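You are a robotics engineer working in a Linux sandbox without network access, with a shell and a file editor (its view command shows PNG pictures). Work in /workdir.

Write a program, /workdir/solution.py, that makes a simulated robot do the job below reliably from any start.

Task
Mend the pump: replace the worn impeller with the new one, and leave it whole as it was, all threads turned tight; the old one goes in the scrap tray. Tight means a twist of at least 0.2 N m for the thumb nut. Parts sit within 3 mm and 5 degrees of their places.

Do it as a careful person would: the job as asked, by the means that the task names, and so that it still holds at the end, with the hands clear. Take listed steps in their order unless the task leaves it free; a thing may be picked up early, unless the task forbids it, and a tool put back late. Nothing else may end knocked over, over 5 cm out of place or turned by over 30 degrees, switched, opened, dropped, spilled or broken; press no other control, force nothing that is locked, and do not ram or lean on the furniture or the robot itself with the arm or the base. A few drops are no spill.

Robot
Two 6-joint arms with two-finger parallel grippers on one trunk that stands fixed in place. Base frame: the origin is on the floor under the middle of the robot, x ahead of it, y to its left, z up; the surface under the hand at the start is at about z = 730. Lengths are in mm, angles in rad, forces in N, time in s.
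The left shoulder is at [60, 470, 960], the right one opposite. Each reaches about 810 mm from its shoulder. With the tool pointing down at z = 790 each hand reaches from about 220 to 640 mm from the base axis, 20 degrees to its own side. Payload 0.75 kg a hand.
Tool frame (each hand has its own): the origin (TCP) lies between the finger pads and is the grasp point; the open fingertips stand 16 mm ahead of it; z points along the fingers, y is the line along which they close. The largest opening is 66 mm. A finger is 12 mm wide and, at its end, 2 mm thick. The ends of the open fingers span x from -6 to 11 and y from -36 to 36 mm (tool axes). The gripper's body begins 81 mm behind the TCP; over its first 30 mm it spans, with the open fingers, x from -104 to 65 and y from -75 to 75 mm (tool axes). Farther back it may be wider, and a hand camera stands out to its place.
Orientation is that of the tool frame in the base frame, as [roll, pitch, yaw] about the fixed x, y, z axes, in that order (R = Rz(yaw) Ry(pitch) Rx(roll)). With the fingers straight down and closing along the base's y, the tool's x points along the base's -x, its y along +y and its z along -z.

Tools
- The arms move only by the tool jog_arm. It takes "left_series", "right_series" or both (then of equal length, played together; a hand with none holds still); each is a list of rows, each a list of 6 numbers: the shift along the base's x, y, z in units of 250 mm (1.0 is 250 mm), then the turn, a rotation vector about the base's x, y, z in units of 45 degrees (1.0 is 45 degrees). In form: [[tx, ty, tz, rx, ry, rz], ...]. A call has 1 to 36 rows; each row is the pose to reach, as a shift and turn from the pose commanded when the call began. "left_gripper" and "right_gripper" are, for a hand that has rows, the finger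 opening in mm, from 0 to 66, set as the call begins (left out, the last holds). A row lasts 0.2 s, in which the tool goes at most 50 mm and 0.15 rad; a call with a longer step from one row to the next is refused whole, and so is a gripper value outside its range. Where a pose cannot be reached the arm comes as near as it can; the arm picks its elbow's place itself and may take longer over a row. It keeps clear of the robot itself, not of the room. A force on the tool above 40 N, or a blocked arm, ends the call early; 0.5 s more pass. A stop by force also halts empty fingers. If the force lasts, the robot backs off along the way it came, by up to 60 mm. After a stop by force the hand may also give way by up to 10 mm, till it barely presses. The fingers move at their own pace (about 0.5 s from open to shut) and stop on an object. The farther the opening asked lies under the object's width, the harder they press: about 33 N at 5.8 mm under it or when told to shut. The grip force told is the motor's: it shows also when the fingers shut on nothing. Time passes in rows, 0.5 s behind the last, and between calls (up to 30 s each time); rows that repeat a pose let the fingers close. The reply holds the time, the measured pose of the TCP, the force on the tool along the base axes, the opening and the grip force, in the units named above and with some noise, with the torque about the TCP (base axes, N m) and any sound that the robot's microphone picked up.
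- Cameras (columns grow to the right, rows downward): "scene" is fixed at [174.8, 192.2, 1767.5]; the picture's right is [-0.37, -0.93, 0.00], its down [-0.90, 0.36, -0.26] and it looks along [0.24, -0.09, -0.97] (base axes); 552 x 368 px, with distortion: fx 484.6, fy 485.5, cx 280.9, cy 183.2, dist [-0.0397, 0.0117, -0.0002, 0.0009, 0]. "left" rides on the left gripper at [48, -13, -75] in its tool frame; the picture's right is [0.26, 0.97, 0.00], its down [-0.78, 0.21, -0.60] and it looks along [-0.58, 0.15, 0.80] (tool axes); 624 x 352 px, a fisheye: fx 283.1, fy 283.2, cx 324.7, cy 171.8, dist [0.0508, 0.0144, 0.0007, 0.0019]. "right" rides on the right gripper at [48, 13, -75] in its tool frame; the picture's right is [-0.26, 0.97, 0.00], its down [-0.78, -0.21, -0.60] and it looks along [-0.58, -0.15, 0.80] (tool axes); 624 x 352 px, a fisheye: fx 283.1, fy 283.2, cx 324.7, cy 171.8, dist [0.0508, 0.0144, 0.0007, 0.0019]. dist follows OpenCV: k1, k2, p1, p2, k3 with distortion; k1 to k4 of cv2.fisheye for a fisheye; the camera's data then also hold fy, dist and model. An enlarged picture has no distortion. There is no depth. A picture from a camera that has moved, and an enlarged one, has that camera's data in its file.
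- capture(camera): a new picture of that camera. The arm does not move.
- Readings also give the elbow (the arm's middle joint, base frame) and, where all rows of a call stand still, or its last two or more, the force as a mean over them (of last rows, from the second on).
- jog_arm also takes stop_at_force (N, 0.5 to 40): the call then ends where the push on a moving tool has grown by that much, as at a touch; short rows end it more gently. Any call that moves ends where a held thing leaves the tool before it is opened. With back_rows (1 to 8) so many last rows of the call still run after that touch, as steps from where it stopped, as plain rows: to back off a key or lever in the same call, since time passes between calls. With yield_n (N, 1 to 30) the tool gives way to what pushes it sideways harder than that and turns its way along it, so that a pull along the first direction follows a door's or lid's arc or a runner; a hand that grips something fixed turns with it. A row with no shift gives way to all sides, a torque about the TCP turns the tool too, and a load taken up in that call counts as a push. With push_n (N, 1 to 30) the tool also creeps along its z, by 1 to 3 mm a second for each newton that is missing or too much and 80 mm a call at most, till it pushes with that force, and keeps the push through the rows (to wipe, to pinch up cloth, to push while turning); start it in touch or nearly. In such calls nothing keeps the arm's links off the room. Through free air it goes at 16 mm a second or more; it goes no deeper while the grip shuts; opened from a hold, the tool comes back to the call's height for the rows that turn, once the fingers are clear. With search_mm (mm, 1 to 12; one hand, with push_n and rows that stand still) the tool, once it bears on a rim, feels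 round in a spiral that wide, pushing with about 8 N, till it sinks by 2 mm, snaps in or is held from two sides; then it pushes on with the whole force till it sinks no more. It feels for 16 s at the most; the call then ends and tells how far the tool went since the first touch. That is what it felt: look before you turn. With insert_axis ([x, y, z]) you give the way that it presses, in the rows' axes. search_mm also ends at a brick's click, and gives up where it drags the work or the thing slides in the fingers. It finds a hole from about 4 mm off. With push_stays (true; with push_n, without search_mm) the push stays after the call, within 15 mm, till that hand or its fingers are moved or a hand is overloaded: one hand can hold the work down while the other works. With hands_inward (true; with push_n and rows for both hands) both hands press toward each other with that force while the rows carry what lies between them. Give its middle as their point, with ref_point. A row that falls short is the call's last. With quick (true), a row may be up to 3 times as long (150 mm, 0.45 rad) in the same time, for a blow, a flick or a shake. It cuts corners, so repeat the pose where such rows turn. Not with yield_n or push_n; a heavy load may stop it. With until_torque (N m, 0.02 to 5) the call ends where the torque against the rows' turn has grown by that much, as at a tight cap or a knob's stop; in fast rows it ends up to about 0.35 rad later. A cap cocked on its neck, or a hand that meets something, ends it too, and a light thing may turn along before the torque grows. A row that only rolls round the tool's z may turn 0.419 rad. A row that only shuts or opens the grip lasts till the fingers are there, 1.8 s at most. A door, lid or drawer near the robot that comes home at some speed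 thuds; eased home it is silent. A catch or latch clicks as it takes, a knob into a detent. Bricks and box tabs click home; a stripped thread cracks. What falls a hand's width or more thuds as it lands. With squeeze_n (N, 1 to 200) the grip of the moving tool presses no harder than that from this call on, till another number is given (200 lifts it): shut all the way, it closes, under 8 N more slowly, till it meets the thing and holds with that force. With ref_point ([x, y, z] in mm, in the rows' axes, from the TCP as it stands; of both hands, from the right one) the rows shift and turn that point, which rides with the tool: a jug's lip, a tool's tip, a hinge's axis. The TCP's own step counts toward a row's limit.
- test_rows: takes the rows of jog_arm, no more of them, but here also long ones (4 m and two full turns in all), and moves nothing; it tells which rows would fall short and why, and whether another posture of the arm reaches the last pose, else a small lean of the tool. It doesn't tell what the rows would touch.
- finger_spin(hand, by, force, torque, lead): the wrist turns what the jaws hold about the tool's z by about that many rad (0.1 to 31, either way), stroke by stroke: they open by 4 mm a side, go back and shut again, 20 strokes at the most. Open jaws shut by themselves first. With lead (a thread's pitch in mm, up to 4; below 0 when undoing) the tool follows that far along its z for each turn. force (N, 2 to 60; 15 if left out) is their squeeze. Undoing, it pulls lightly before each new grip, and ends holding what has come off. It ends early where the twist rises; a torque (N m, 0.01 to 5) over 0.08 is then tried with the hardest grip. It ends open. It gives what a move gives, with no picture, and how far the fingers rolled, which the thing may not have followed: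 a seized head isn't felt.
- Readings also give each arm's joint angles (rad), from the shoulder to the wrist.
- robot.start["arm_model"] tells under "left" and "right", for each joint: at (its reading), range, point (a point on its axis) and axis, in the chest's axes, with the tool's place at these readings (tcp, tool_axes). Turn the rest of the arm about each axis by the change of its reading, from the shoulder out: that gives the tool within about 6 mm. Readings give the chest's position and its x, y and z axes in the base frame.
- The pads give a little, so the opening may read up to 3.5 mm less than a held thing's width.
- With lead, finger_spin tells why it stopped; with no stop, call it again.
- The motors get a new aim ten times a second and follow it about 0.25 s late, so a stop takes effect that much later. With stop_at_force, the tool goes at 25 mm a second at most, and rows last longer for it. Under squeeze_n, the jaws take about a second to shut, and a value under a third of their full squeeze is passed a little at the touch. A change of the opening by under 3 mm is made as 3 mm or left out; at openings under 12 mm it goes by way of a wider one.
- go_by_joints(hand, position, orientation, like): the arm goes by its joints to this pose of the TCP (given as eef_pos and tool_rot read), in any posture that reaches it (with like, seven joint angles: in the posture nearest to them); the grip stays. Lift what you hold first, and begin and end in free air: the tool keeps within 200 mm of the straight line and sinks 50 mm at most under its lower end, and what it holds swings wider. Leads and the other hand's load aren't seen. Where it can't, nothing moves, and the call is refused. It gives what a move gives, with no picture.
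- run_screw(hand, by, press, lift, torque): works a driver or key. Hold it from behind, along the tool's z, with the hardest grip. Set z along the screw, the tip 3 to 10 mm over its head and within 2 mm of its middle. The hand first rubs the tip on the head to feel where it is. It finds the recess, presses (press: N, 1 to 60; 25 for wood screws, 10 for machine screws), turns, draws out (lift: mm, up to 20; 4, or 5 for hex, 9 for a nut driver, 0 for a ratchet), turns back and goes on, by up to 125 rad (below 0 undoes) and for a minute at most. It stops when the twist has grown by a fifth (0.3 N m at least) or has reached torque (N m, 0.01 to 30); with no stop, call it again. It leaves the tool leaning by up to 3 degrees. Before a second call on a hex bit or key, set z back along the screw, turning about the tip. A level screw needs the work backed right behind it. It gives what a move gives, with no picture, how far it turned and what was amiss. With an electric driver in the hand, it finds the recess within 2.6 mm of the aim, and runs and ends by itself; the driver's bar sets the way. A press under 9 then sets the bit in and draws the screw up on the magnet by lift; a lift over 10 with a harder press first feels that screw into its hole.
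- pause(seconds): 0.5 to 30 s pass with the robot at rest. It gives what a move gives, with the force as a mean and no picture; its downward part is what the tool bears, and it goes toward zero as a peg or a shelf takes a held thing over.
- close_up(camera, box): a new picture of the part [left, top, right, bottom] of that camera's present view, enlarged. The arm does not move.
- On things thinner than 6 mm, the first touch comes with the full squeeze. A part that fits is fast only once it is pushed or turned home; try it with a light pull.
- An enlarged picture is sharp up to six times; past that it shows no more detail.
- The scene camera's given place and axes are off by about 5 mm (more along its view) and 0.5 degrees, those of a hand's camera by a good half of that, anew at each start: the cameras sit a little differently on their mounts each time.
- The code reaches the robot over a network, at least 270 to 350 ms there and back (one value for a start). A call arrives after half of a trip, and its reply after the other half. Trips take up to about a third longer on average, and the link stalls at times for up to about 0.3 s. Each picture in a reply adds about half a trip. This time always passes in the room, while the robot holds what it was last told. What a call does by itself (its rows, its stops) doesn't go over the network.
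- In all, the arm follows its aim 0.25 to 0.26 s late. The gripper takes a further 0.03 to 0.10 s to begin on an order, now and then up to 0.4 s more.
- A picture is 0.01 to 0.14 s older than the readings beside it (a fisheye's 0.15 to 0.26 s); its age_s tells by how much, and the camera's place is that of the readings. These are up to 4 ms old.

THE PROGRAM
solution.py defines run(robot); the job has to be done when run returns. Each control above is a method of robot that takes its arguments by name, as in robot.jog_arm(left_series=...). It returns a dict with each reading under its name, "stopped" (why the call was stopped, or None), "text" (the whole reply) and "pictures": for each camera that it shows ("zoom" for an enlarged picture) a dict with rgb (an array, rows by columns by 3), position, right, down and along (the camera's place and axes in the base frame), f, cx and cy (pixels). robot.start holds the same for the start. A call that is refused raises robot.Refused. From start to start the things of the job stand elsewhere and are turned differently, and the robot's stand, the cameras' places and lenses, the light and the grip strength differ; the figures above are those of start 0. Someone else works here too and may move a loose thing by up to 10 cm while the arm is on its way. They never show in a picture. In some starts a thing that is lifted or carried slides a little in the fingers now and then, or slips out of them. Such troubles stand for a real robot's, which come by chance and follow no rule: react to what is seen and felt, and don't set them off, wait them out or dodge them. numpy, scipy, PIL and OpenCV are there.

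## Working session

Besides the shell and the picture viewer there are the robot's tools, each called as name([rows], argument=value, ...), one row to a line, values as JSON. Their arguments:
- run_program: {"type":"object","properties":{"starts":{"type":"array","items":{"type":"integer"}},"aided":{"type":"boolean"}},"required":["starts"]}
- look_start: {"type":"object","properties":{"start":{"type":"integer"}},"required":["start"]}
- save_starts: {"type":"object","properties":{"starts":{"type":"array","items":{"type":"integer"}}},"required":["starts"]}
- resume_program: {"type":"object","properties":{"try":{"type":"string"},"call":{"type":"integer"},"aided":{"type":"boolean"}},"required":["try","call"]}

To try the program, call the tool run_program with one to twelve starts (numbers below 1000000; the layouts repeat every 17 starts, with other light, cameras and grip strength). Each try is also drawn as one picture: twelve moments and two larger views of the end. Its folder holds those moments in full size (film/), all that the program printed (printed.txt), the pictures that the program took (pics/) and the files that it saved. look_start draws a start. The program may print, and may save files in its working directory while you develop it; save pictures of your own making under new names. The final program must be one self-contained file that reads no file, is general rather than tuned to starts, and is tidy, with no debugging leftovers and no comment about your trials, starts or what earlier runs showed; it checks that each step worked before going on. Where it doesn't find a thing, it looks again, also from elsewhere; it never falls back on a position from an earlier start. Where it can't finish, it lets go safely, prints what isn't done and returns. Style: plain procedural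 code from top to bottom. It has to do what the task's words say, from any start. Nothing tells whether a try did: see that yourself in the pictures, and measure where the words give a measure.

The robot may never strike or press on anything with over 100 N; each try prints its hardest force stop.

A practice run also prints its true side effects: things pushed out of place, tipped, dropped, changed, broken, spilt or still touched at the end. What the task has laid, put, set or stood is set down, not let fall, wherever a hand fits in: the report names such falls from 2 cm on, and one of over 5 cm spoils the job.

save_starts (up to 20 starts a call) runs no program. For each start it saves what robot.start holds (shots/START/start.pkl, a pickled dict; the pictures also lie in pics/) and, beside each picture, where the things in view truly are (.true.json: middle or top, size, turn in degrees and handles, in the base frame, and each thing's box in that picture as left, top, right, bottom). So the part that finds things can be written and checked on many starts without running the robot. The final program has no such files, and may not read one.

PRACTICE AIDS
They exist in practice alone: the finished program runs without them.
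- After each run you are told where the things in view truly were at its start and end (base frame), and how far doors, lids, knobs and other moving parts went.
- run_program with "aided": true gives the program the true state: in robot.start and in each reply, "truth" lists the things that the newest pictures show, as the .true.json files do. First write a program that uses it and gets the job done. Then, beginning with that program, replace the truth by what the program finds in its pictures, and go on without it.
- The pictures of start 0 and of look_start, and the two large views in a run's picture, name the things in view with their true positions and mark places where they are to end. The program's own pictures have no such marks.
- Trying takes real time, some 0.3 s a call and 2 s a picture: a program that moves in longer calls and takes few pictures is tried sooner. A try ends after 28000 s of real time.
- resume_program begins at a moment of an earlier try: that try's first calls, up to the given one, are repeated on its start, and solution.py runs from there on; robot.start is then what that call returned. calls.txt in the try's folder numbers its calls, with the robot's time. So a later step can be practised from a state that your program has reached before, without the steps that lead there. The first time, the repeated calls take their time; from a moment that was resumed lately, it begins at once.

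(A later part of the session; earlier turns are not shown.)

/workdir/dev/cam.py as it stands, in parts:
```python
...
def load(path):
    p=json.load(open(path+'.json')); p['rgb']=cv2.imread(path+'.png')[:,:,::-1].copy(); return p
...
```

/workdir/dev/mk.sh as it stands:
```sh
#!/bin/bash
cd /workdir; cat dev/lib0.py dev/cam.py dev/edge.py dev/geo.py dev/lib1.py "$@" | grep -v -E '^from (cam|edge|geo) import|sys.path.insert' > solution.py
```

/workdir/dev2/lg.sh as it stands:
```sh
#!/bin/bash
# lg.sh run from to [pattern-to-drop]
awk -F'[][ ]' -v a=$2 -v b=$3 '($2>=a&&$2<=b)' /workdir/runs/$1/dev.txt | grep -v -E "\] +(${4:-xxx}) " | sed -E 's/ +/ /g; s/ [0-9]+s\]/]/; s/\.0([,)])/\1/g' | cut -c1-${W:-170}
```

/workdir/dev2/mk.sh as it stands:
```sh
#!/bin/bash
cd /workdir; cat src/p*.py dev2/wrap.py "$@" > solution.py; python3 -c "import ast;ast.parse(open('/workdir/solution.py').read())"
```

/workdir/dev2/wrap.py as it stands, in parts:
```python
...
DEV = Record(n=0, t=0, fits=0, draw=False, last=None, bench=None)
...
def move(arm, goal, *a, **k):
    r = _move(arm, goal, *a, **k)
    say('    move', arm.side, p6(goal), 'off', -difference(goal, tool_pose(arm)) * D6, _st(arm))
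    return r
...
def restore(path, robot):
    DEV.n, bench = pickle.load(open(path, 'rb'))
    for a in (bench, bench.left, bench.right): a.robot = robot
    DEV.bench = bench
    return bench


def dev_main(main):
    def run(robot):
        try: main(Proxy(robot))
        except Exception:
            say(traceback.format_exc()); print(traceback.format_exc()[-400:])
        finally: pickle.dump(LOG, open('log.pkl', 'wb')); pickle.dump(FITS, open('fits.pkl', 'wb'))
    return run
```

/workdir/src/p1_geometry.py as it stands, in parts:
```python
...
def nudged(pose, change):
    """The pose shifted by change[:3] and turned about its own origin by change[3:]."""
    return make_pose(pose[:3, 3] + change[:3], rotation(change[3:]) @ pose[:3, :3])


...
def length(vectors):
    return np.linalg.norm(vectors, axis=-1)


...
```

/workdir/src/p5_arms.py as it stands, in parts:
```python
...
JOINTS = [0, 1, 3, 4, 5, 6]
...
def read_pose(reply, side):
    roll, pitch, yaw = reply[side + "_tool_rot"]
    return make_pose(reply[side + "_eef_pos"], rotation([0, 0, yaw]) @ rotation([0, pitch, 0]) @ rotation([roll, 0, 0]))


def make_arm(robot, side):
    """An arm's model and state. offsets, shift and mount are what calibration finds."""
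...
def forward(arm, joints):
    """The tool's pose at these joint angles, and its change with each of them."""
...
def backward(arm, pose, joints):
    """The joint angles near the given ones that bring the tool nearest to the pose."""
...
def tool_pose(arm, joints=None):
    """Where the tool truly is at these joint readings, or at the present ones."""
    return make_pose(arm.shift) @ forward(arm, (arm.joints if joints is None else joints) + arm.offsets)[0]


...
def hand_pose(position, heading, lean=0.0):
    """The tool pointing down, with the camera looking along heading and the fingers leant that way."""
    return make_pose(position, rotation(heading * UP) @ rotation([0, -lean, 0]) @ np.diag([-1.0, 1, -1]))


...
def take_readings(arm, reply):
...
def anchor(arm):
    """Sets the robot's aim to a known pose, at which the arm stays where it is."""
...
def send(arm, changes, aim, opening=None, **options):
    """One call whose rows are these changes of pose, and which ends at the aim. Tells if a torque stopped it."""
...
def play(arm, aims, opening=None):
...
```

resume_program(try="024_start3", call=253)

```text
start 3: the program ran to its end; ended at 579 s after 9 calls; force stops 0; side effects: impeller is still touched; impeller does not stay where it was left; picture: runs/028_start3/film.png
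truly, at the start (base frame, mm): new impeller middle [624.0, -146.0, 752.0], turned -8.0 degrees; pump cover middle [479.0, 130.0, 852.0], turned -90.0 degrees; inlet strainer middle [479.0, 130.0, 863.0], turned -90.0 degrees; thumb nut middle [479.0, 196.0, 858.0], turned -90.0 degrees; thumb nut middle [479.0, 64.0, 858.0], turned -90.0 degrees; scrap tray top [480.0, -37.0, 746.0], turned 93.0 degrees; coolant pump middle [486.0, 130.0, 802.0], turned -90.0 degrees; scrap tray middle [480.0, -37.0, 754.0], turned 93.0 degrees; pump board middle [459.0, 130.0, 742.0], turned -90.0 degrees
truly, at the end (base frame, mm): new impeller middle [624.0, -130.0, 889.0], turned -10.0 degrees; pump cover middle [531.0, 435.0, 754.0], turned -90.0 degrees; inlet strainer middle [396.0, 435.0, 759.0], turned -90.0 degrees; hub cap middle [551.0, 310.0, 749.0], turned -57.0 degrees; thumb nut middle [478.0, 310.0, 750.0], turned 4.0 degrees; thumb nut middle [411.0, 309.0, 750.0], turned 48.0 degrees; worn impeller middle [482.0, -37.0, 757.0], turned -137.0 degrees; scrap tray top [480.0, -37.0, 746.0], turned 93.0 degrees; scrap tray middle [480.0, -37.0, 754.0], turned 93.0 degrees; leaflet middle [741.0, 136.0, 863.0], turned -88.0 degrees; coolant pump middle [486.0, 130.0, 802.0], turned -90.0 degrees; pump board middle [459.0, 130.0, 742.0], turned -90.0 degrees
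aim [0.877 0.561] at [0.94  0.563] lag 0.063 [12.3  8.3 -1.1] [-0.05  0.13 -0.01]
aim [0.877 0.561] at [0.939 0.568] lag 0.062 [12.4  7.2 -1.5] [-0.06  0.15 -0.05]
aim [0.877 0.561] at [0.939 0.567] lag 0.062 [10.7  8.  -1.6] [-0.04  0.15 -0.01]
aim [0.877 0.561] at [0.94  0.564] lag 0.063 [ 9.3  6.1 -1.3] [-0.07  0.17 -0.02]
aim [0.867 0.561] at [0.933 0.568] lag 0.066 [ 4.3  4.  -3.5] [ 0.07 -0.09  0.  ]
aim [0.857 0.561] at [0.914 0.574] lag 0.057 [12.1  7.8 -0.5] [ 0.13 -0.1   0.02]
aim [0.907 0.561] at [0.915 0.599] lag 0.008 [4.7 2.4 0.1] [-0.09  0.13  0.04]
aim [0.957 0.561] at [0.948 0.604] lag -0.009 [ 0.8  0.4 -0.9] [-0.05  0.1  -0.04]
, in send
    reply = arm.robot.jog_arm(**options)
  File "solution.py", line 1497, in g
    r = f(**kw); DEV.n += 1; s.note(name, kw, r); return r
           ~~~~~~~~~~~~^^
Refused: row 1 steps farther than a row can; nothing moved
```

```bash
cd /workdir && cat > dev2/x12.py <<'E'

def experiment(robot):
    np.set_printoptions(precision=3)
    L=pickle.load(open('/workdir/runs/024_start3/log.pkl','rb'))
    rows=np.array([e for e in L if e['n']==254][0]['kw']['right_series'])
    class R: start=L[0]['r']
    R.start['pictures']=pickle.load(open('/workdir/shots/3/start.pkl','rb'))['pictures']
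    arm=make_arm(R,'right'); arm.robot=robot
    take_readings(arm, robot.start)
    arm.aim=np.array([0.573,0.984,0.413,-0.15,1.364,0.443])
    def tell():
        J=forward(arm,arm.joints)[1]*np.array([.001]*3+[1]*3)[:,None]
        print('aim',arm.aim[1:3],'at',arm.joints[1:3],'lag %.3f'%(arm.joints[1]-arm.aim[1]),'tau',(J.T@np.r_[arm.force,arm.torque]).round(2))
    def go(d,n=1):
        aim=arm.aim+d
        try: play(arm,np.linspace(arm.aim,aim,n+1)[1:])
        except RuntimeError as e: print(e)
        tell()
    tell()
    send(arm,[rows[0]*([250]*3+[np.pi/4]*3)],np.array([0.59,0.877,0.561,-0.145,1.288,0.434])); tell()
    for k in range(3): go(np.zeros(6),2)
    for k in range(2): go(np.array([0,-0.01,0,0,0.01,0]))
    for k in range(4): go(np.array([0,0.03,0,0,-0.03,0]))
    for k in range(4): go(np.array([0,-0.04,0,0,0.04,0]))
run = dev_main(experiment)
E
dev2/mk.sh dev2/x12.py
```

```text
(no output)
```

resume_program(try="024_start3", call=253)

```text
start 3: the program ran to its end; ended at 585 s after 14 calls; force stops 0; side effects: impeller is still touched; picture: runs/029_start3/film.png
truly, at the start (base frame, mm): new impeller middle [624.0, -146.0, 752.0], turned -8.0 degrees; pump cover middle [479.0, 130.0, 852.0], turned -90.0 degrees; inlet strainer middle [479.0, 130.0, 863.0], turned -90.0 degrees; thumb nut middle [479.0, 196.0, 858.0], turned -90.0 degrees; thumb nut middle [479.0, 64.0, 858.0], turned -90.0 degrees; scrap tray top [480.0, -37.0, 746.0], turned 93.0 degrees; coolant pump middle [486.0, 130.0, 802.0], turned -90.0 degrees; scrap tray middle [480.0, -37.0, 754.0], turned 93.0 degrees; pump board middle [459.0, 130.0, 742.0], turned -90.0 degrees
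truly, at the end (base frame, mm): new impeller middle [605.0, -142.0, 941.0], turned -10.0 degrees; pump cover middle [531.0, 435.0, 754.0], turned -90.0 degrees; inlet strainer middle [396.0, 435.0, 759.0], turned -90.0 degrees; hub cap middle [551.0, 310.0, 749.0], turned -57.0 degrees; thumb nut middle [478.0, 310.0, 750.0], turned 4.0 degrees; thumb nut middle [411.0, 309.0, 750.0], turned 48.0 degrees; worn impeller middle [482.0, -37.0, 757.0], turned -137.0 degrees; scrap tray top [480.0, -37.0, 746.0], turned 93.0 degrees; scrap tray middle [480.0, -37.0, 754.0], turned 93.0 degrees; leaflet middle [741.0, 136.0, 863.0], turned -88.0 degrees; coolant pump middle [486.0, 130.0, 802.0], turned -90.0 degrees; pump board middle [459.0, 130.0, 742.0], turned -90.0 degrees
aim [0.984 0.413] at [1.012 0.405] lag 0.028 tau [-0.05  0.69  0.7   0.03  0.56  0.01]
aim [0.877 0.561] at [0.947 0.551] lag 0.070 tau [ 0.5  -0.08 -2.1   0.03 -2.61 -0.01]
aim [0.877 0.561] at [0.943 0.56 ] lag 0.066 tau [ 0.02 -0.18 -2.03 -0.08 -2.43  0.01]
aim [0.877 0.561] at [0.944 0.557] lag 0.067 tau [ 0.9   0.66 -1.55  0.21 -2.35 -0.  ]
aim [0.877 0.561] at [0.945 0.556] lag 0.068 tau [ 0.45  0.03 -1.97  0.07 -2.51  0.  ]
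aim [0.867 0.561] at [0.938 0.558] lag 0.071 tau [ 0.48  2.16  0.28  0.12 -1.05 -0.04]
aim [0.857 0.561] at [0.922 0.56 ] lag 0.065 tau [ 0.04  0.28 -1.96 -0.08 -2.7   0.  ]
aim [0.887 0.561] at [0.921 0.578] lag 0.034 tau [ 0.46 -0.6  -1.66  0.05 -1.68 -0.01]
aim [0.917 0.561] at [0.92  0.591] lag 0.003 tau [-0.99  2.51  3.16 -0.18  2.47 -0.03]
aim [0.947 0.561] at [0.951 0.589] lag 0.004 tau [-0.27  3.5   3.68  0.14  2.51 -0.03]
aim [0.977 0.561] at [0.985 0.58 ] lag 0.008 tau [-0.28  2.84  3.12  0.06  2.22 -0.01]
aim [0.937 0.561] at [0.986 0.565] lag 0.049 tau [ 0.05  2.65  2.17  0.18  1.06 -0.01]
aim [0.897 0.561] at [0.954 0.569] lag 0.057 tau [ 0.1   0.64 -1.62  0.02 -2.46  0.01]
aim [0.857 0.561] at [0.91  0.576] lag 0.053 tau [ 0.57  0.55 -1.46  0.19 -2.24  0.01]
aim [0.817 0.561] at [0.865 0.58 ] lag 0.048 tau [ 0.09  1.16 -0.71  0.07 -1.66  0.02]
```

```bash
cd /workdir && cat > dev2/x12.py <<'E'

def experiment(robot):
    global FULL_REACH
    np.set_printoptions(precision=3)
    bench = restore('/workdir/runs/024_start3/state_07.pkl', robot)
    arm=bench.right
    take_readings(arm, robot.start); anchor(arm)
    rng=np.random.default_rng(0)
    for FULL_REACH in (603,597):
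        out=[]
        for k in range(8):
            x=618+rng.uniform(-10,30)
            try:
                move(arm,hand_pose([x,-135,800],0.14,0.3),25)
                move(arm,hand_pose([x,-135,924],0.14,0.3),25)
                z=tool_pose(arm)[2,3]-924
                move(arm,hand_pose([450,-60,924],0.7,0.4))
                out.append('%.0f:%.0f'%(x,z))
            except RuntimeError as e:
                out.append('%.0f:STALL%d'%(x,DEV.n))
        print(FULL_REACH,out)
run = dev_main(experiment)
E
dev2/mk.sh dev2/x12.py
```

```text
(no output)
```

resume_program(try="024_start3", call=253)

```text
start 3: the program ran to its end; ended at 696 s after 51 calls; force stops 4, the hardest at 40 N; side effects: none; picture: runs/030_start3/film.png
truly, at the start (base frame, mm): new impeller middle [624.0, -146.0, 752.0], turned -8.0 degrees; pump cover middle [479.0, 130.0, 852.0], turned -90.0 degrees; inlet strainer middle [479.0, 130.0, 863.0], turned -90.0 degrees; thumb nut middle [479.0, 196.0, 858.0], turned -90.0 degrees; thumb nut middle [479.0, 64.0, 858.0], turned -90.0 degrees; scrap tray top [480.0, -37.0, 746.0], turned 93.0 degrees; coolant pump middle [486.0, 130.0, 802.0], turned -90.0 degrees; scrap tray middle [480.0, -37.0, 754.0], turned 93.0 degrees; pump board middle [459.0, 130.0, 742.0], turned -90.0 degrees
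truly, at the end (base frame, mm): new impeller middle [458.0, -68.0, 779.0], turned 18.0 degrees; pump cover middle [531.0, 435.0, 754.0], turned -90.0 degrees; inlet strainer middle [396.0, 435.0, 759.0], turned -90.0 degrees; hub cap middle [551.0, 310.0, 749.0], turned -57.0 degrees; thumb nut middle [478.0, 310.0, 750.0], turned 4.0 degrees; thumb nut middle [411.0, 309.0, 750.0], turned 48.0 degrees; worn impeller middle [482.0, -37.0, 757.0], turned -137.0 degrees; scrap tray top [480.0, -37.0, 746.0], turned 93.0 degrees; scrap tray middle [480.0, -37.0, 754.0], turned 93.0 degrees; coolant pump middle [486.0, 130.0, 802.0], turned -90.0 degrees; pump board middle [459.0, 130.0, 742.0], turned -90.0 degrees; leaflet middle [741.0, 136.0, 863.0], turned -88.0 degrees
603 ['633:STALL244', '619:-2', '610:11', '609:STALL254', '641:STALL257', '645:STALL260', '632:STALL263', '637:STALL266']
597 ['630:-12', '645:-1', '641:STALL275', '608:STALL279', '642:3', '609:-5', '637:-4', '615:14']
```

```bash
cd /workdir && W=200 dev2/lg.sh 030_start3 200 300 | cut -c1-190; python3 - <<'E'
import pickle, numpy as np
L=pickle.load(open('/workdir/runs/030_start3/log.pkl','rb'))
for e in L:
    if e['r'].get('stopped'): print(e['n'], e['r']['right_eef_pos'], e['r']['right_joint angles'], e['r']['stopped'][:70])
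E
```

```text
[242] move right (633.5 -135.0 800.0 | h 8.0 tilt 16.8 2.4) off [-0.737 -0.911 0.59 0.855 -1.039 0.097] F [-5.9 -4.7 -2.5] T [ 0.05 -0.12 0.02] w 18.1 33
[243] STOP stopped in row 5 (right hand): the force on the tool passed its limit at 40 N (the readings are from after the stop); the commanded pose is now the measured one
[245] move right (618.8 -135.0 800.0 | h 8.0 tilt 16.8 2.4) off [-2.27 -0.074 -3.113 -0.168 0.32 0.01 ] F [-6.8 -3.1 -2.2] T [ 0.02 -0.11 0. ] w 18.1 32
[246] move right (618.8 -135.0 924.0 | h 8.0 tilt 16.8 2.4) off [-0.389 -0.96 -2.49 1.869 -2.768 -0.087] F [ 6.7 4.3 -0.3] T [-0.07 0.08 -0.04] w 18.1 33
[247] move right (450.0 -60.0 924.0 | h 40.1 tilt 17.1 14.4) off [-0.336 -1.338 -2.021 -0.06 0.13 -0.091] F [ 1.5 0.8 -2.6] T [ 0.05 -0.09 0.08] w 18.1 33
[248] move right (609.6 -135.0 800.0 | h 8.0 tilt 16.8 2.4) off [-1.466 -0.465 -2.262 -0.182 0.191 0.193] F [ 4.2 1.7 -2.7] T [-0.06 0.03 0.01] w 18.1 33
[249] move right (609.6 -135.0 924.0 | h 8.0 tilt 16.8 2.4) off [-1.076 0.463 11.106 1.208 -1.745 -0.182] F [-0.9 -0.8 -0.6] T [-0.05 0.07 0.01] w 18.1 33
[250] move right (450.0 -60.0 924.0 | h 40.1 tilt 17.1 14.4) off [-0.149 0.049 -2.328 0.012 0.044 -0.095] F [ 0.8 0.7 -2.6] T [ 0.07 -0.07 0.01] w 18.1 33
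[251] move right (608.7 -135.0 800.0 | h 8.0 tilt 16.8 2.4) off [-0.219 -0.764 -0.37 -0.292 0.181 -0.006] F [-5.8 -4.6 -2. ] T [ 0.05 -0.12 0.02] w 18.1 33
[252] move right (608.7 -135.0 924.0 | h 8.0 tilt 16.8 2.4) off [ 0.347 2.238 11.085 1.04 -1.657 0.169] F [-6.4 -4.8 -1.7] T [ 0.09 -0.06 0.03] w 18.1 33
[253] STOP stopped in row 4 (right hand): the force on the tool passed its limit at 40 N (the readings are from after the stop); the commanded pose is now the measured one
[255] move right (640.5 -135.0 800.0 | h 8.0 tilt 16.8 2.4) off [ 0.856 0.913 3.899 2.032 -3.133 -0.03 ] F [-2.7 -2.8 -2.2] T [-0.04 -0.09 0. ] w 18.1 34
[256] STOP stopped in row 5 (right hand): the force on the tool passed its limit at 40 N (the readings are from after the stop); the commanded pose is now the measured one
[258] move right (644.5 -135.0 800.0 | h 8.0 tilt 16.8 2.4) off [ 1.703 0.242 6.152 2.35 -4.136 0.142] F [-5.1 -3.8 -1.6] T [ 0.01 -0.07 0.02] w 18.1 33
[259] STOP stopped in row 5 (right hand): the arm was blocked; the commanded pose is now the measured one
[261] move right (632.3 -135.0 800.0 | h 8.0 tilt 16.8 2.4) off [-0.587 0.425 0.246 0.673 -1.353 0.104] F [-7.1 -4.1 -2.1] T [ 0.08 -0.13 0.02] w 18.1 34
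[262] STOP stopped in row 5 (right hand): the arm was blocked; the commanded pose is now the measured one
[264] move right (637.2 -135.0 800.0 | h 8.0 tilt 16.8 2.4) off [ 1.259 -0.007 3.704 1.424 -2.458 -0.363] F [-6.4 -5. -2.1] T [ 0.09 -0.08 0. ] w 18.1 33
[265] STOP stopped in row 5 (right hand): the force on the tool passed its limit at 40 N (the readings are from after the stop); the commanded pose is now the measured one
[267] move right (629.7 -135.0 800.0 | h 8.0 tilt 16.8 2.4) off [-0.194 0.005 -4.099 1.294 -2.087 0.035] F [ 2.7 2.8 -3.5] T [ 0.02 -0.08 0.01] w 18.1 33
[268] move right (629.7 -135.0 924.0 | h 8.0 tilt 16.8 2.4) off [ -1.413 -0.54 -12.486 3.746 -6.174 0.266] F [11.1 7.2 -1.5] T [-0.09 0.16 -0.01] w 18.1 33
[269] move right (450.0 -60.0 924.0 | h 40.1 tilt 17.1 14.4) off [-0.44 -1.363 -0.638 -0.142 -0.095 0.044] F [ 1.8 2.5 -2.5] T [-0.04 -0.08 0. ] w 18.1 33
[270] move right (645.4 -135.0 800.0 | h 8.0 tilt 16.8 2.4) off [ 0.895 1.451 4.966 3.501 -5.845 0.051] F [-1.1 -1.3 -0.9] T [-0.04 0.03 0.01] w 18.1 33
[271] move right (645.4 -135.0 924.0 | h 8.0 tilt 16.8 2.4) off [ 0.238 0.97 -1.349 5.696 -9.871 -0.054] F [ 1.1 0.8 -2. ] T [-0.09 0.06 0. ] w 18.1 33
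[272] move right (450.0 -60.0 924.0 | h 40.1 tilt 17.1 14.4) off [ 0.439 0.447 -0.132 0.204 -0.172 0.02 ] F [ 1.5 2.4 -1.9] T [0.05 0.01 0.03] w 18.1 33
[273] move right (640.6 -135.0 800.0 | h 8.0 tilt 16.8 2.4) off [ 0.5 1.229 0.893 2.643 -4.683 -0.04 ] F [ 6.2 2.8 -1.7] T [-0.06 0.09 0.01] w 18.1 33
[274] STOP stopped in row 6 (right hand): the arm was blocked; the commanded pose is now the measured one
[276] move right (608.1 -135.0 800.0 | h 8.0 tilt 16.8 2.4) off [-0.975 -2.062 -3.651 -0.116 0.436 -0.124] F [ 2.4 1.7 -2.6] T [-0.07 0.14 -0.04] w 18.1 32
[277] move right (608.1 -135.0 924.0 | h 8.0 tilt 16.8 2.4) off [-0.703 -0.138 0.624 1.702 -2.489 -0.183] F [-5.9 -4.8 -3.5] T [ 0.09 -0.08 0.03] w 18.1 33
[278] STOP stopped in row 12 (right hand): the held thing left the tool; the commanded pose is now the measured one
[278] TEXT heard: thud
[278] TEXT stopped in row 12 (right hand): the held thing left the tool; the commanded pose is now the measured one
[280] move right (642.3 -135.0 800.0 | h 8.0 tilt 16.8 2.4) off [-0.03 -0.386 1.68 3.011 -5.104 -0.12 ] F [-5.6 -3.2 -0.7] T [ 0.02 -0.09 0.01] w 0.0 26
[281] move right (642.3 -135.0 924.0 | h 8.0 tilt 16.8 2.4) off [ 0.147 0.841 2.68 5.756 -9.624 0.306] F [7.6 4.4 1.6] T [-0.13 0.08 0. ] w 0.0 25
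[282] move right (450.0 -60.0 924.0 | h 40.1 tilt 17.1 14.4) off [ 0.521 0.629 3.861 0.473 -0.474 0.135] F [1.4 1.9 0.7] T [ 0.06 -0.01 -0.03] w 0.0 26
[283] move right (609.3 -135.0 800.0 | h 8.0 tilt 16.8 2.4) off [-0.294 -0.071 -1.98 -0.266 0.008 0.1 ] F [-0.5 -0.8 -0.3] T [ 0.01 -0.13 0.03] w 0.0 25
[284] move right (609.3 -135.0 924.0 | h 8.0 tilt 16.8 2.4) off [-0.498 -0.114 -4.775 1.531 -2.458 -0.084] F [2. 1. 0.3] T [ 0.02 -0.03 0.01] w 0.0 26
[285] move right (450.0 -60.0 924.0 | h 40.1 tilt 17.1 14.4) off [ 1.315 0.153 1.467 0.127 -0.239 -0.019] F [3.5 3.8 0.6] T [-0.07 0.11 0. ] w 0.0 26
[286] move right (637.2 -135.0 800.0 | h 8.0 tilt 16.8 2.4) off [-0.177 -0.865 3.636 2.181 -3.704 -0.146] F [-6.5 -4.5 0.6] T [ 0.05 -0.13 0.02] w 0.0 26
[287] move right (637.2 -135.0 924.0 | h 8.0 tilt 16.8 2.4) off [-0.476 0.208 -4.377 4.757 -8.073 -0.004] F [3.1 0.6 0.2] T [-0.03 -0.04 0. ] w 0.0 26
[288] move right (450.0 -60.0 924.0 | h 40.1 tilt 17.1 14.4) off [ 1.184 0.037 3.962 0.159 -0.278 -0.243] F [ 0.3 -0.3 -0.3] T [ 0.1 -0.01 0.04] w 0.0 25
[289] move right (615.0 -135.0 800.0 | h 8.0 tilt 16.8 2.4) off [-0.407 -0.645 -1.15 -0.24 0.013 0.16 ] F [-0.3 -0.2 -1.1] T [-0.06 0.04 -0.02] w 0.0 25
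[290] move right (615.0 -135.0 924.0 | h 8.0 tilt 16.8 2.4) off [ 1.915 1.414 13.901 3.078 -4.969 -0.008] F [-5.8 -4. -0.2] T [ 0.04 0. -0.02] w 0.0 25
[291] move right (450.0 -60.0 924.0 | h 40.1 tilt 17.1 14.4) off [ 1.124 0.147 2.264 0.317 -0.3 -0.092] F [0.9 1.1 0.5] T [ 0.12 -0.09 0. ] w 0.0 26
243 [623.0, -152.9, 775.3] [0.56, 1.196, 0.0, 0.534, -0.168, 1.169, 0.469] stopped in row 5 (right hand): the force on the tool passed its limit 
253 [593.1, -136.4, 853.4] [0.606, 1.042, 0.0, 0.572, -0.154, 1.328, 0.429] stopped in row 4 (right hand): the force on the tool passed its limit 
256 [627.2, -153.8, 774.5] [0.555, 1.206, 0.0, 0.518, -0.166, 1.162, 0.459] stopped in row 5 (right hand): the force on the tool passed its limit 
259 [634.7, -152.0, 773.5] [0.553, 1.229, 0.0, 0.483, -0.169, 1.147, 0.459] stopped in row 5 (right hand): the arm was blocked; the commanded pose
262 [622.8, -150.5, 783.3] [0.564, 1.199, 0.0, 0.501, -0.164, 1.203, 0.457] stopped in row 5 (right hand): the arm was blocked; the commanded pose
265 [629.2, -151.8, 773.5] [0.559, 1.22, 0.0, 0.496, -0.171, 1.162, 0.471] stopped in row 5 (right hand): the force on the tool passed its limit 
274 [632.0, -151.1, 796.0] [0.553, 1.121, 0.0, 0.63, -0.169, 1.072, 0.469] stopped in row 6 (right hand): the arm was blocked; the commanded pose
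278 [455.7, -64.8, 924.7] [0.824, 0.506, 0.0, 1.358, -0.098, 0.859, 0.169] stopped in row 12 (right hand): the held thing left the tool; the comm
```

```bash
cd /workdir && python3 - <<'E'
import json,glob,numpy as np
for k in range(17):
    f=glob.glob('/workdir/shots/%d/pics/*scene*.true.json'%k) or glob.glob('/workdir/shots/%d/*scene*.true.json'%k)
    t=json.load(open(f[0])); t=t if isinstance(t,list) else t.get('things',t)
    def g(n): return [np.array(x.get('centre') or x.get('top'))[:2] for x in t if x['name']==n]
    l,r=np.array([60,470]),np.array([60,-470]); d=lambda p:'L%.0f R%.0f'%(np.linalg.norm(p-l),np.linalg.norm(p-r))
    p=g('inlet strainer')[0]
    print(k,p,d(p),'nut L%.0f'%max(np.linalg.norm(q-l) for q in g('thumb nut')),'| new',d(g('new impeller')[0]),'| tray',d(g('scrap tray')[0]))
E
W=200 dev2/lg.sh 024_start10 322 345 fit | cut -c1-190
```

```text
0 [429. 230.] L440 R791 nut L479 | new L572 R673 | tray L581 R513
1 [429. 130.] L502 R704 nut L549 | new L737 R525 | tray L671 R432
2 [529. 130.] L579 R762 nut L620 | new L867 R621 | tray L718 R503
3 [479. 130.] L540 R732 nut L583 | new L835 R650 | tray L658 R603
4 [429. 130.] L502 R704 nut L549 | new L625 R592 | tray L671 R432
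5 [429. 130.] L502 R704 nut L549 | new L810 R557 | tray L671 R432
6 [429. 130.] L502 R704 nut L549 | new L742 R526 | tray L671 R432
7 [479.  80.] L572 R691 nut L619 | new L653 R561 | tray L737 R432
8 [429. 130.] L502 R704 nut L549 | new L776 R539 | tray L671 R432
9 [379.  80.] L504 R636 nut L557 | new L823 R478 | tray L675 R559
10 [479.  80.] L572 R691 nut L619 | new L867 R543 | tray L737 R432
11 [429. 130.] L502 R704 nut L549 | new L753 R520 | tray L671 R432
12 [429. 180.] L469 R747 nut L513 | new L561 R618 | tray L694 R511
13 [429. 130.] L502 R704 nut L549 | new L756 R529 | tray L671 R432
14 [379.  80.] L504 R636 nut L557 | new L617 R512 | tray L751 R417
15 [429. 130.] L502 R704 nut L549 | new L650 R607 | tray L671 R432
16 [429.  80.] L537 R662 nut L587 | new L844 R519 | tray L717 R395
[322] fingers 0 F [0.6 0.2 0.4] T [-0.04 0.19 -0.05] w 42.0 33
[323] move left (530.1 379.5 785.3 | h -43.3 tilt 0.1 -0.1) off [-2.15 0.37 -4.42 0.04 0.49 0.02] F [ 3.5 -1. -2.8] T [ 0.05 0.13 -0.02] w 42.0 33
[323] INSERT left
[324] move left (527.9 379.9 924.0 | h -43.3 tilt -0.4 -0) off [-0.18 0.14 -4.14 0.07 0.51 0.07] F [ 3.3 -1.2 -1.8] T [ 0.07 0.16 -0.01] w 42.0 33
[325] move left (475.1 75.2 924.0 | h -43.1 tilt 0.1 -0.1) off [ 0.57 0.57 -4.94 0.44 0.32 0.02] F [ 6.6 -5.3 -0.5] T [0.13 0.12 0. ] w 42.0 33
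[326] move left (475.1 75.2 903.4 | h -43.1 tilt 0.1 -0.1) off [-1.12 0.82 -6.81 0.55 0.53 -0.03] F [ 4.6 -5. -0.7] T [ 0.1 0.03 -0.01] w 42.0 33
[327] CHECK_GRASP left
[329] move left (474.8 75.1 891.6 | h -43.1 tilt -0.3 0.1) off [-0.25 0.9 -4.16 0.26 0.01 -0.03] F [ 0. 0.3 -3.4] T [-0.06 -0.12 -0.03] w 42.0 33
[333] settle 4 off [-0.86 0.42 -2.17 0.08 0.16 0.04] trim [-0.18 -5.04 -0.76 1.32 1.78 0.41]
[334] move left (474.8 75.1 884.6 | h -43.1 tilt -0.3 0.1) off [ 0.06 -0.01 1.57 -0.13 -0.11 -0.03] F [-0.2 -0.8 -1.7] T [0.09 0.08 0. ] w 42.0 33
[335] move left (474.9 75.1 875.6 | h -43.1 tilt -0.3 0.1) off [ 1.82 -1.15 5.83 -0.57 -0.64 -0.02] F [ 8.1 -8.5 5. ] T [ 0.38 0.05 -0.01] w 42.0 32
[335] TROUBLE in insert the cover stuck on its way down
[335] RECOVER
[336] move left (476.7 73.9 901.5 | h -43.1 tilt 0.3 -0.5) off [-0.75 -0.07 -1.12 0.1 0.21 -0.08] F [ 0.2 -0.7 -2.4] T [ 0.06 0.04 -0.02] w 42.0 33
[337] move left (476.0 73.9 924.0 | h -43.2 tilt 0.1 -0.4) off [ 0.06 -0.12 1.42 -0.04 0.04 -0.11] F [-2.5 2.7 -3.7] T [-0.1 -0.09 -0.03] w 42.0 33
[337] INSTALL cover
[337] PARK left cover
[338] move left (548.2 319.7 925.4 | h -43.1 tilt -0.3 0.1) off [-0.74 -0.4 0.72 -0.02 -0.11 0.01] F [-0.9 -1.6 -2.7] T [-0.06 -0.13 -0.04] w 42.0 33
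[339] move left (548.2 319.7 799.7 | h -43.1 tilt -0.3 0.1) off [ 0.93 -0.84 0.73 0.05 -0.04 -0.15] F [ 2. 0.1 -1.4] T [0.05 0.08 0.02] w 42.0 33
[339] SET_DOWN left
[339] CHECK_GRASP left
[341] move left (546.5 321.3 797.1 | h -44.0 tilt 7.4 -7.8) off [ 1.17 -0. -0.45 0.01 0.05 0.16] F [ 4.8 -0.2 -3.4] T [ 0.04 0.2 -0.03] w 42.0 33
[342] move left (546.5 321.3 788.1 | h -44.0 tilt 7.4 -7.8) off [ 0.41 -0.92 0.73 -0.07 0.04 0.14] F [ 0.1 -0.3 -2.3] T [ 0.04 -0.05 -0.01] w 42.0 33
[343] move left (546.5 321.3 779.1 | h -44.0 tilt 7.4 -7.8) off [ 0.37 0.17 0.09 0.01 0.13 -0.1 ] F [ 1.7 -1. -1.7] T [ 0.05 0.11 -0.03] w 42.0 34
[344] move left (546.5 321.3 768.1 | h -44.0 tilt 7.4 -7.8) off [ 1.11 -0.37 2.4 -0.16 -0.33 0.03] F [ 1.5 -2.1 0.3] T [ 0.01 -0.15 0.03] w 42.0 33
[345] fingers 57 F [ 3.2 -1.5 -1. ] T [-0.01 0.18 -0.03] w 57.0 0
```

```bash
cd /workdir && cat > dev2/lags.py <<'E'
exec(open('/workdir/dev2/off.py').read())
np.set_printoptions(precision=1,suppress=True,linewidth=170)
rows=[]
for run in sorted(glob.glob('/workdir/runs/02[0124]*')):
  if not os.path.exists(run+'/log.pkl'): continue
  L=pickle.load(open(run+'/log.pkl','rb'))
  class R: start=L[0]['r']
  for side in('left','right'):
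    arm=make_arm(R,side); cmd=None
    for e in L[1:]:
        kw,r=e['kw'],e['r']
        if e['name']=='go_by_joints' and kw['hand']==side:
            cmd=read_pose({side+'_eef_pos':kw['position'],side+'_tool_rot':kw['orientation']},side)
        elif e['name']=='jog_arm' and side+'_series' in kw:
            s=np.array(kw[side+'_series'])*([250]*3+[np.pi/4]*3); q=np.array(r[side+'_joint angles'])[JOINTS]
            if len(s)>=5 and not r['stopped'] and length(s[-1,:3])>12:
                q=backward(arm,read_pose(r,side),q); a,b=backward(arm,nudged(cmd,s[-2]),q),backward(arm,nudged(cmd,s[-1]),q)
                w=r[side+'_grip_width']; held=r[side+'_grip_force']>10
                kind=0 if not held else 1 if abs(w-42.5)<2 else 2 if w>50 else 3 if 17.6<w<19.5 else 4 if w<17.6 else 5
                T,J=forward(arm,q)
                rows.append([kind,length((T[:3,3]-arm.points[1])[:2]),*(1000*(a-b)[[1,2,4]]),*(1000*(q-a)[[1,2,4]]),*J[2,[1,2,4]],r[side+'_ft_force'][2],T[2,3]])
            cmd=nudged(cmd,s[-1])
rows=np.array(rows); np.save('/workdir/dev2/lags.npy',rows)
for j,name,fr,sag in((0,'shoulder',8+.027*rows[:,1],.051*rows[:,1]),(1,'elbow',5.5+0*rows[:,1],6.5),(2,'wrist',4.5+0*rows[:,1],0)):
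  way=np.round(rows[:,2+j]/fr); err=rows[:,5+j]-(sag-way*fr)
  for kind,kn in enumerate(['none','cover','strainer','impeller','cap','nut']):
    out=[]
    for w in(-1,1):
      for lo,hi in((0,450),(450,540),(540,700)):
        m=(rows[:,0]==kind)&(way==w)&(rows[:,1]>=lo)&(rows[:,1]<hi)
        out.append('%5.1f±%3.1f(%3d)'%(np.median(err[m]),1.48*np.median(abs(err[m]-np.median(err[m]))),m.sum()) if m.sum() else ' '*14)
    print('%-8s %-8s'%(name,kn),*out,'Fz %.1f'%np.median(rows[rows[:,0]==kind,-2]) if j==0 else '')
E
python3 dev2/lags.py
```

```text
shoulder none       0.2±3.0(302)   0.4±3.5(318)   0.6±4.6(155)  -0.9±3.0(305)  -0.0±3.1(429)  -0.0±4.2(306) Fz -0.6
shoulder cover      6.0±3.9( 16)   7.1±3.1( 33)  12.0±0.4(  3)   3.7±3.6( 23)   3.8±3.0( 32)   5.8±5.0( 10) Fz -2.5
shoulder strainer   0.6±3.2( 37)   0.9±3.0( 18)  -0.7±4.9(  5)  -0.3±2.6( 27)  -2.3±3.0( 22)   1.8±5.2(  9) Fz -0.8
shoulder impeller   5.7±3.1( 20)   6.3±3.0( 56)   6.2±4.9( 34)   2.1±3.5( 66)   2.4±3.2( 43)   4.3±5.6( 77) Fz -2.4
shoulder cap       -0.1±1.6( 17)   0.3±4.2( 47)   1.9±4.2(  6)  -1.1±5.2( 20)  -1.0±3.5( 51)   2.1±8.5( 16) Fz -0.7
shoulder nut        0.2±2.8( 65)   2.6±3.5( 39)   1.3±2.4( 18)  -1.8±3.8( 46)   0.6±2.8( 38)   0.7±4.6( 31) Fz -1.1
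elbow    none       0.7±3.9(360)   1.6±4.4(445)  -0.4±8.1(276)  -2.4±3.1(246)  -1.7±4.0(300)  -1.3±6.8(186) 
elbow    cover      3.6±6.7( 26)   2.1±3.0( 45)  -0.5±10.4( 12)  -1.4±6.9( 13)  -1.9±3.4( 20)   2.1±0.0(  1) 
elbow    strainer   0.8±3.4( 22)   2.5±4.5( 26)  -3.5±6.9(  9)  -3.8±2.9( 42)  -6.7±5.2( 14)  -0.9±9.0(  5) 
elbow    impeller   4.0±4.3( 46)   2.9±6.7( 68)   0.2±11.2( 81)  -2.3±3.1( 40)   0.9±4.4( 31)   1.5±6.0( 30) 
elbow    cap        1.7±3.6( 22)   1.7±6.1( 64)  -3.4±15.9( 14)  -3.6±3.8( 15)  -0.5±4.2( 33)  -4.9±8.7(  8) 
elbow    nut        1.9±4.2( 41)   2.9±3.9( 53)   3.2±9.1( 39)  -1.4±3.4( 70)  -0.0±4.1( 24)   1.2±6.5( 10) 
wrist    none       0.2±3.1(281)   0.6±2.9(314)   0.9±5.2(206)   0.2±3.3(326)  -0.0±3.4(433)   0.9±5.9(256) 
wrist    cover      0.9±3.9( 14)   0.9±2.4( 22)   0.3±0.0(  1)  -0.4±2.9( 25)  -0.2±2.5( 43)   1.3±5.8( 12) 
wrist    strainer   0.7±3.7( 41)   4.4±5.8( 14)  -1.5±4.1(  5)  -0.4±1.7( 23)  -0.9±3.7( 26)   5.0±5.0(  9) 
wrist    impeller  -0.1±3.2( 39)  -1.5±3.6( 31)   1.4±2.4( 29)   0.2±3.5( 47)  -0.8±4.1( 68)   1.2±6.6( 82) 
wrist    cap        2.5±4.5( 14)   1.1±3.8( 38)   2.2±7.5(  9)   0.6±3.4( 23)  -0.3±4.8( 60)   2.0±11.6( 13) 
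wrist    nut       -0.6±3.2( 72)  -0.2±3.2( 25)  -0.4±3.8( 10)  -0.5±3.9( 39)  -0.1±3.0( 52)   0.1±5.4( 39) 
```

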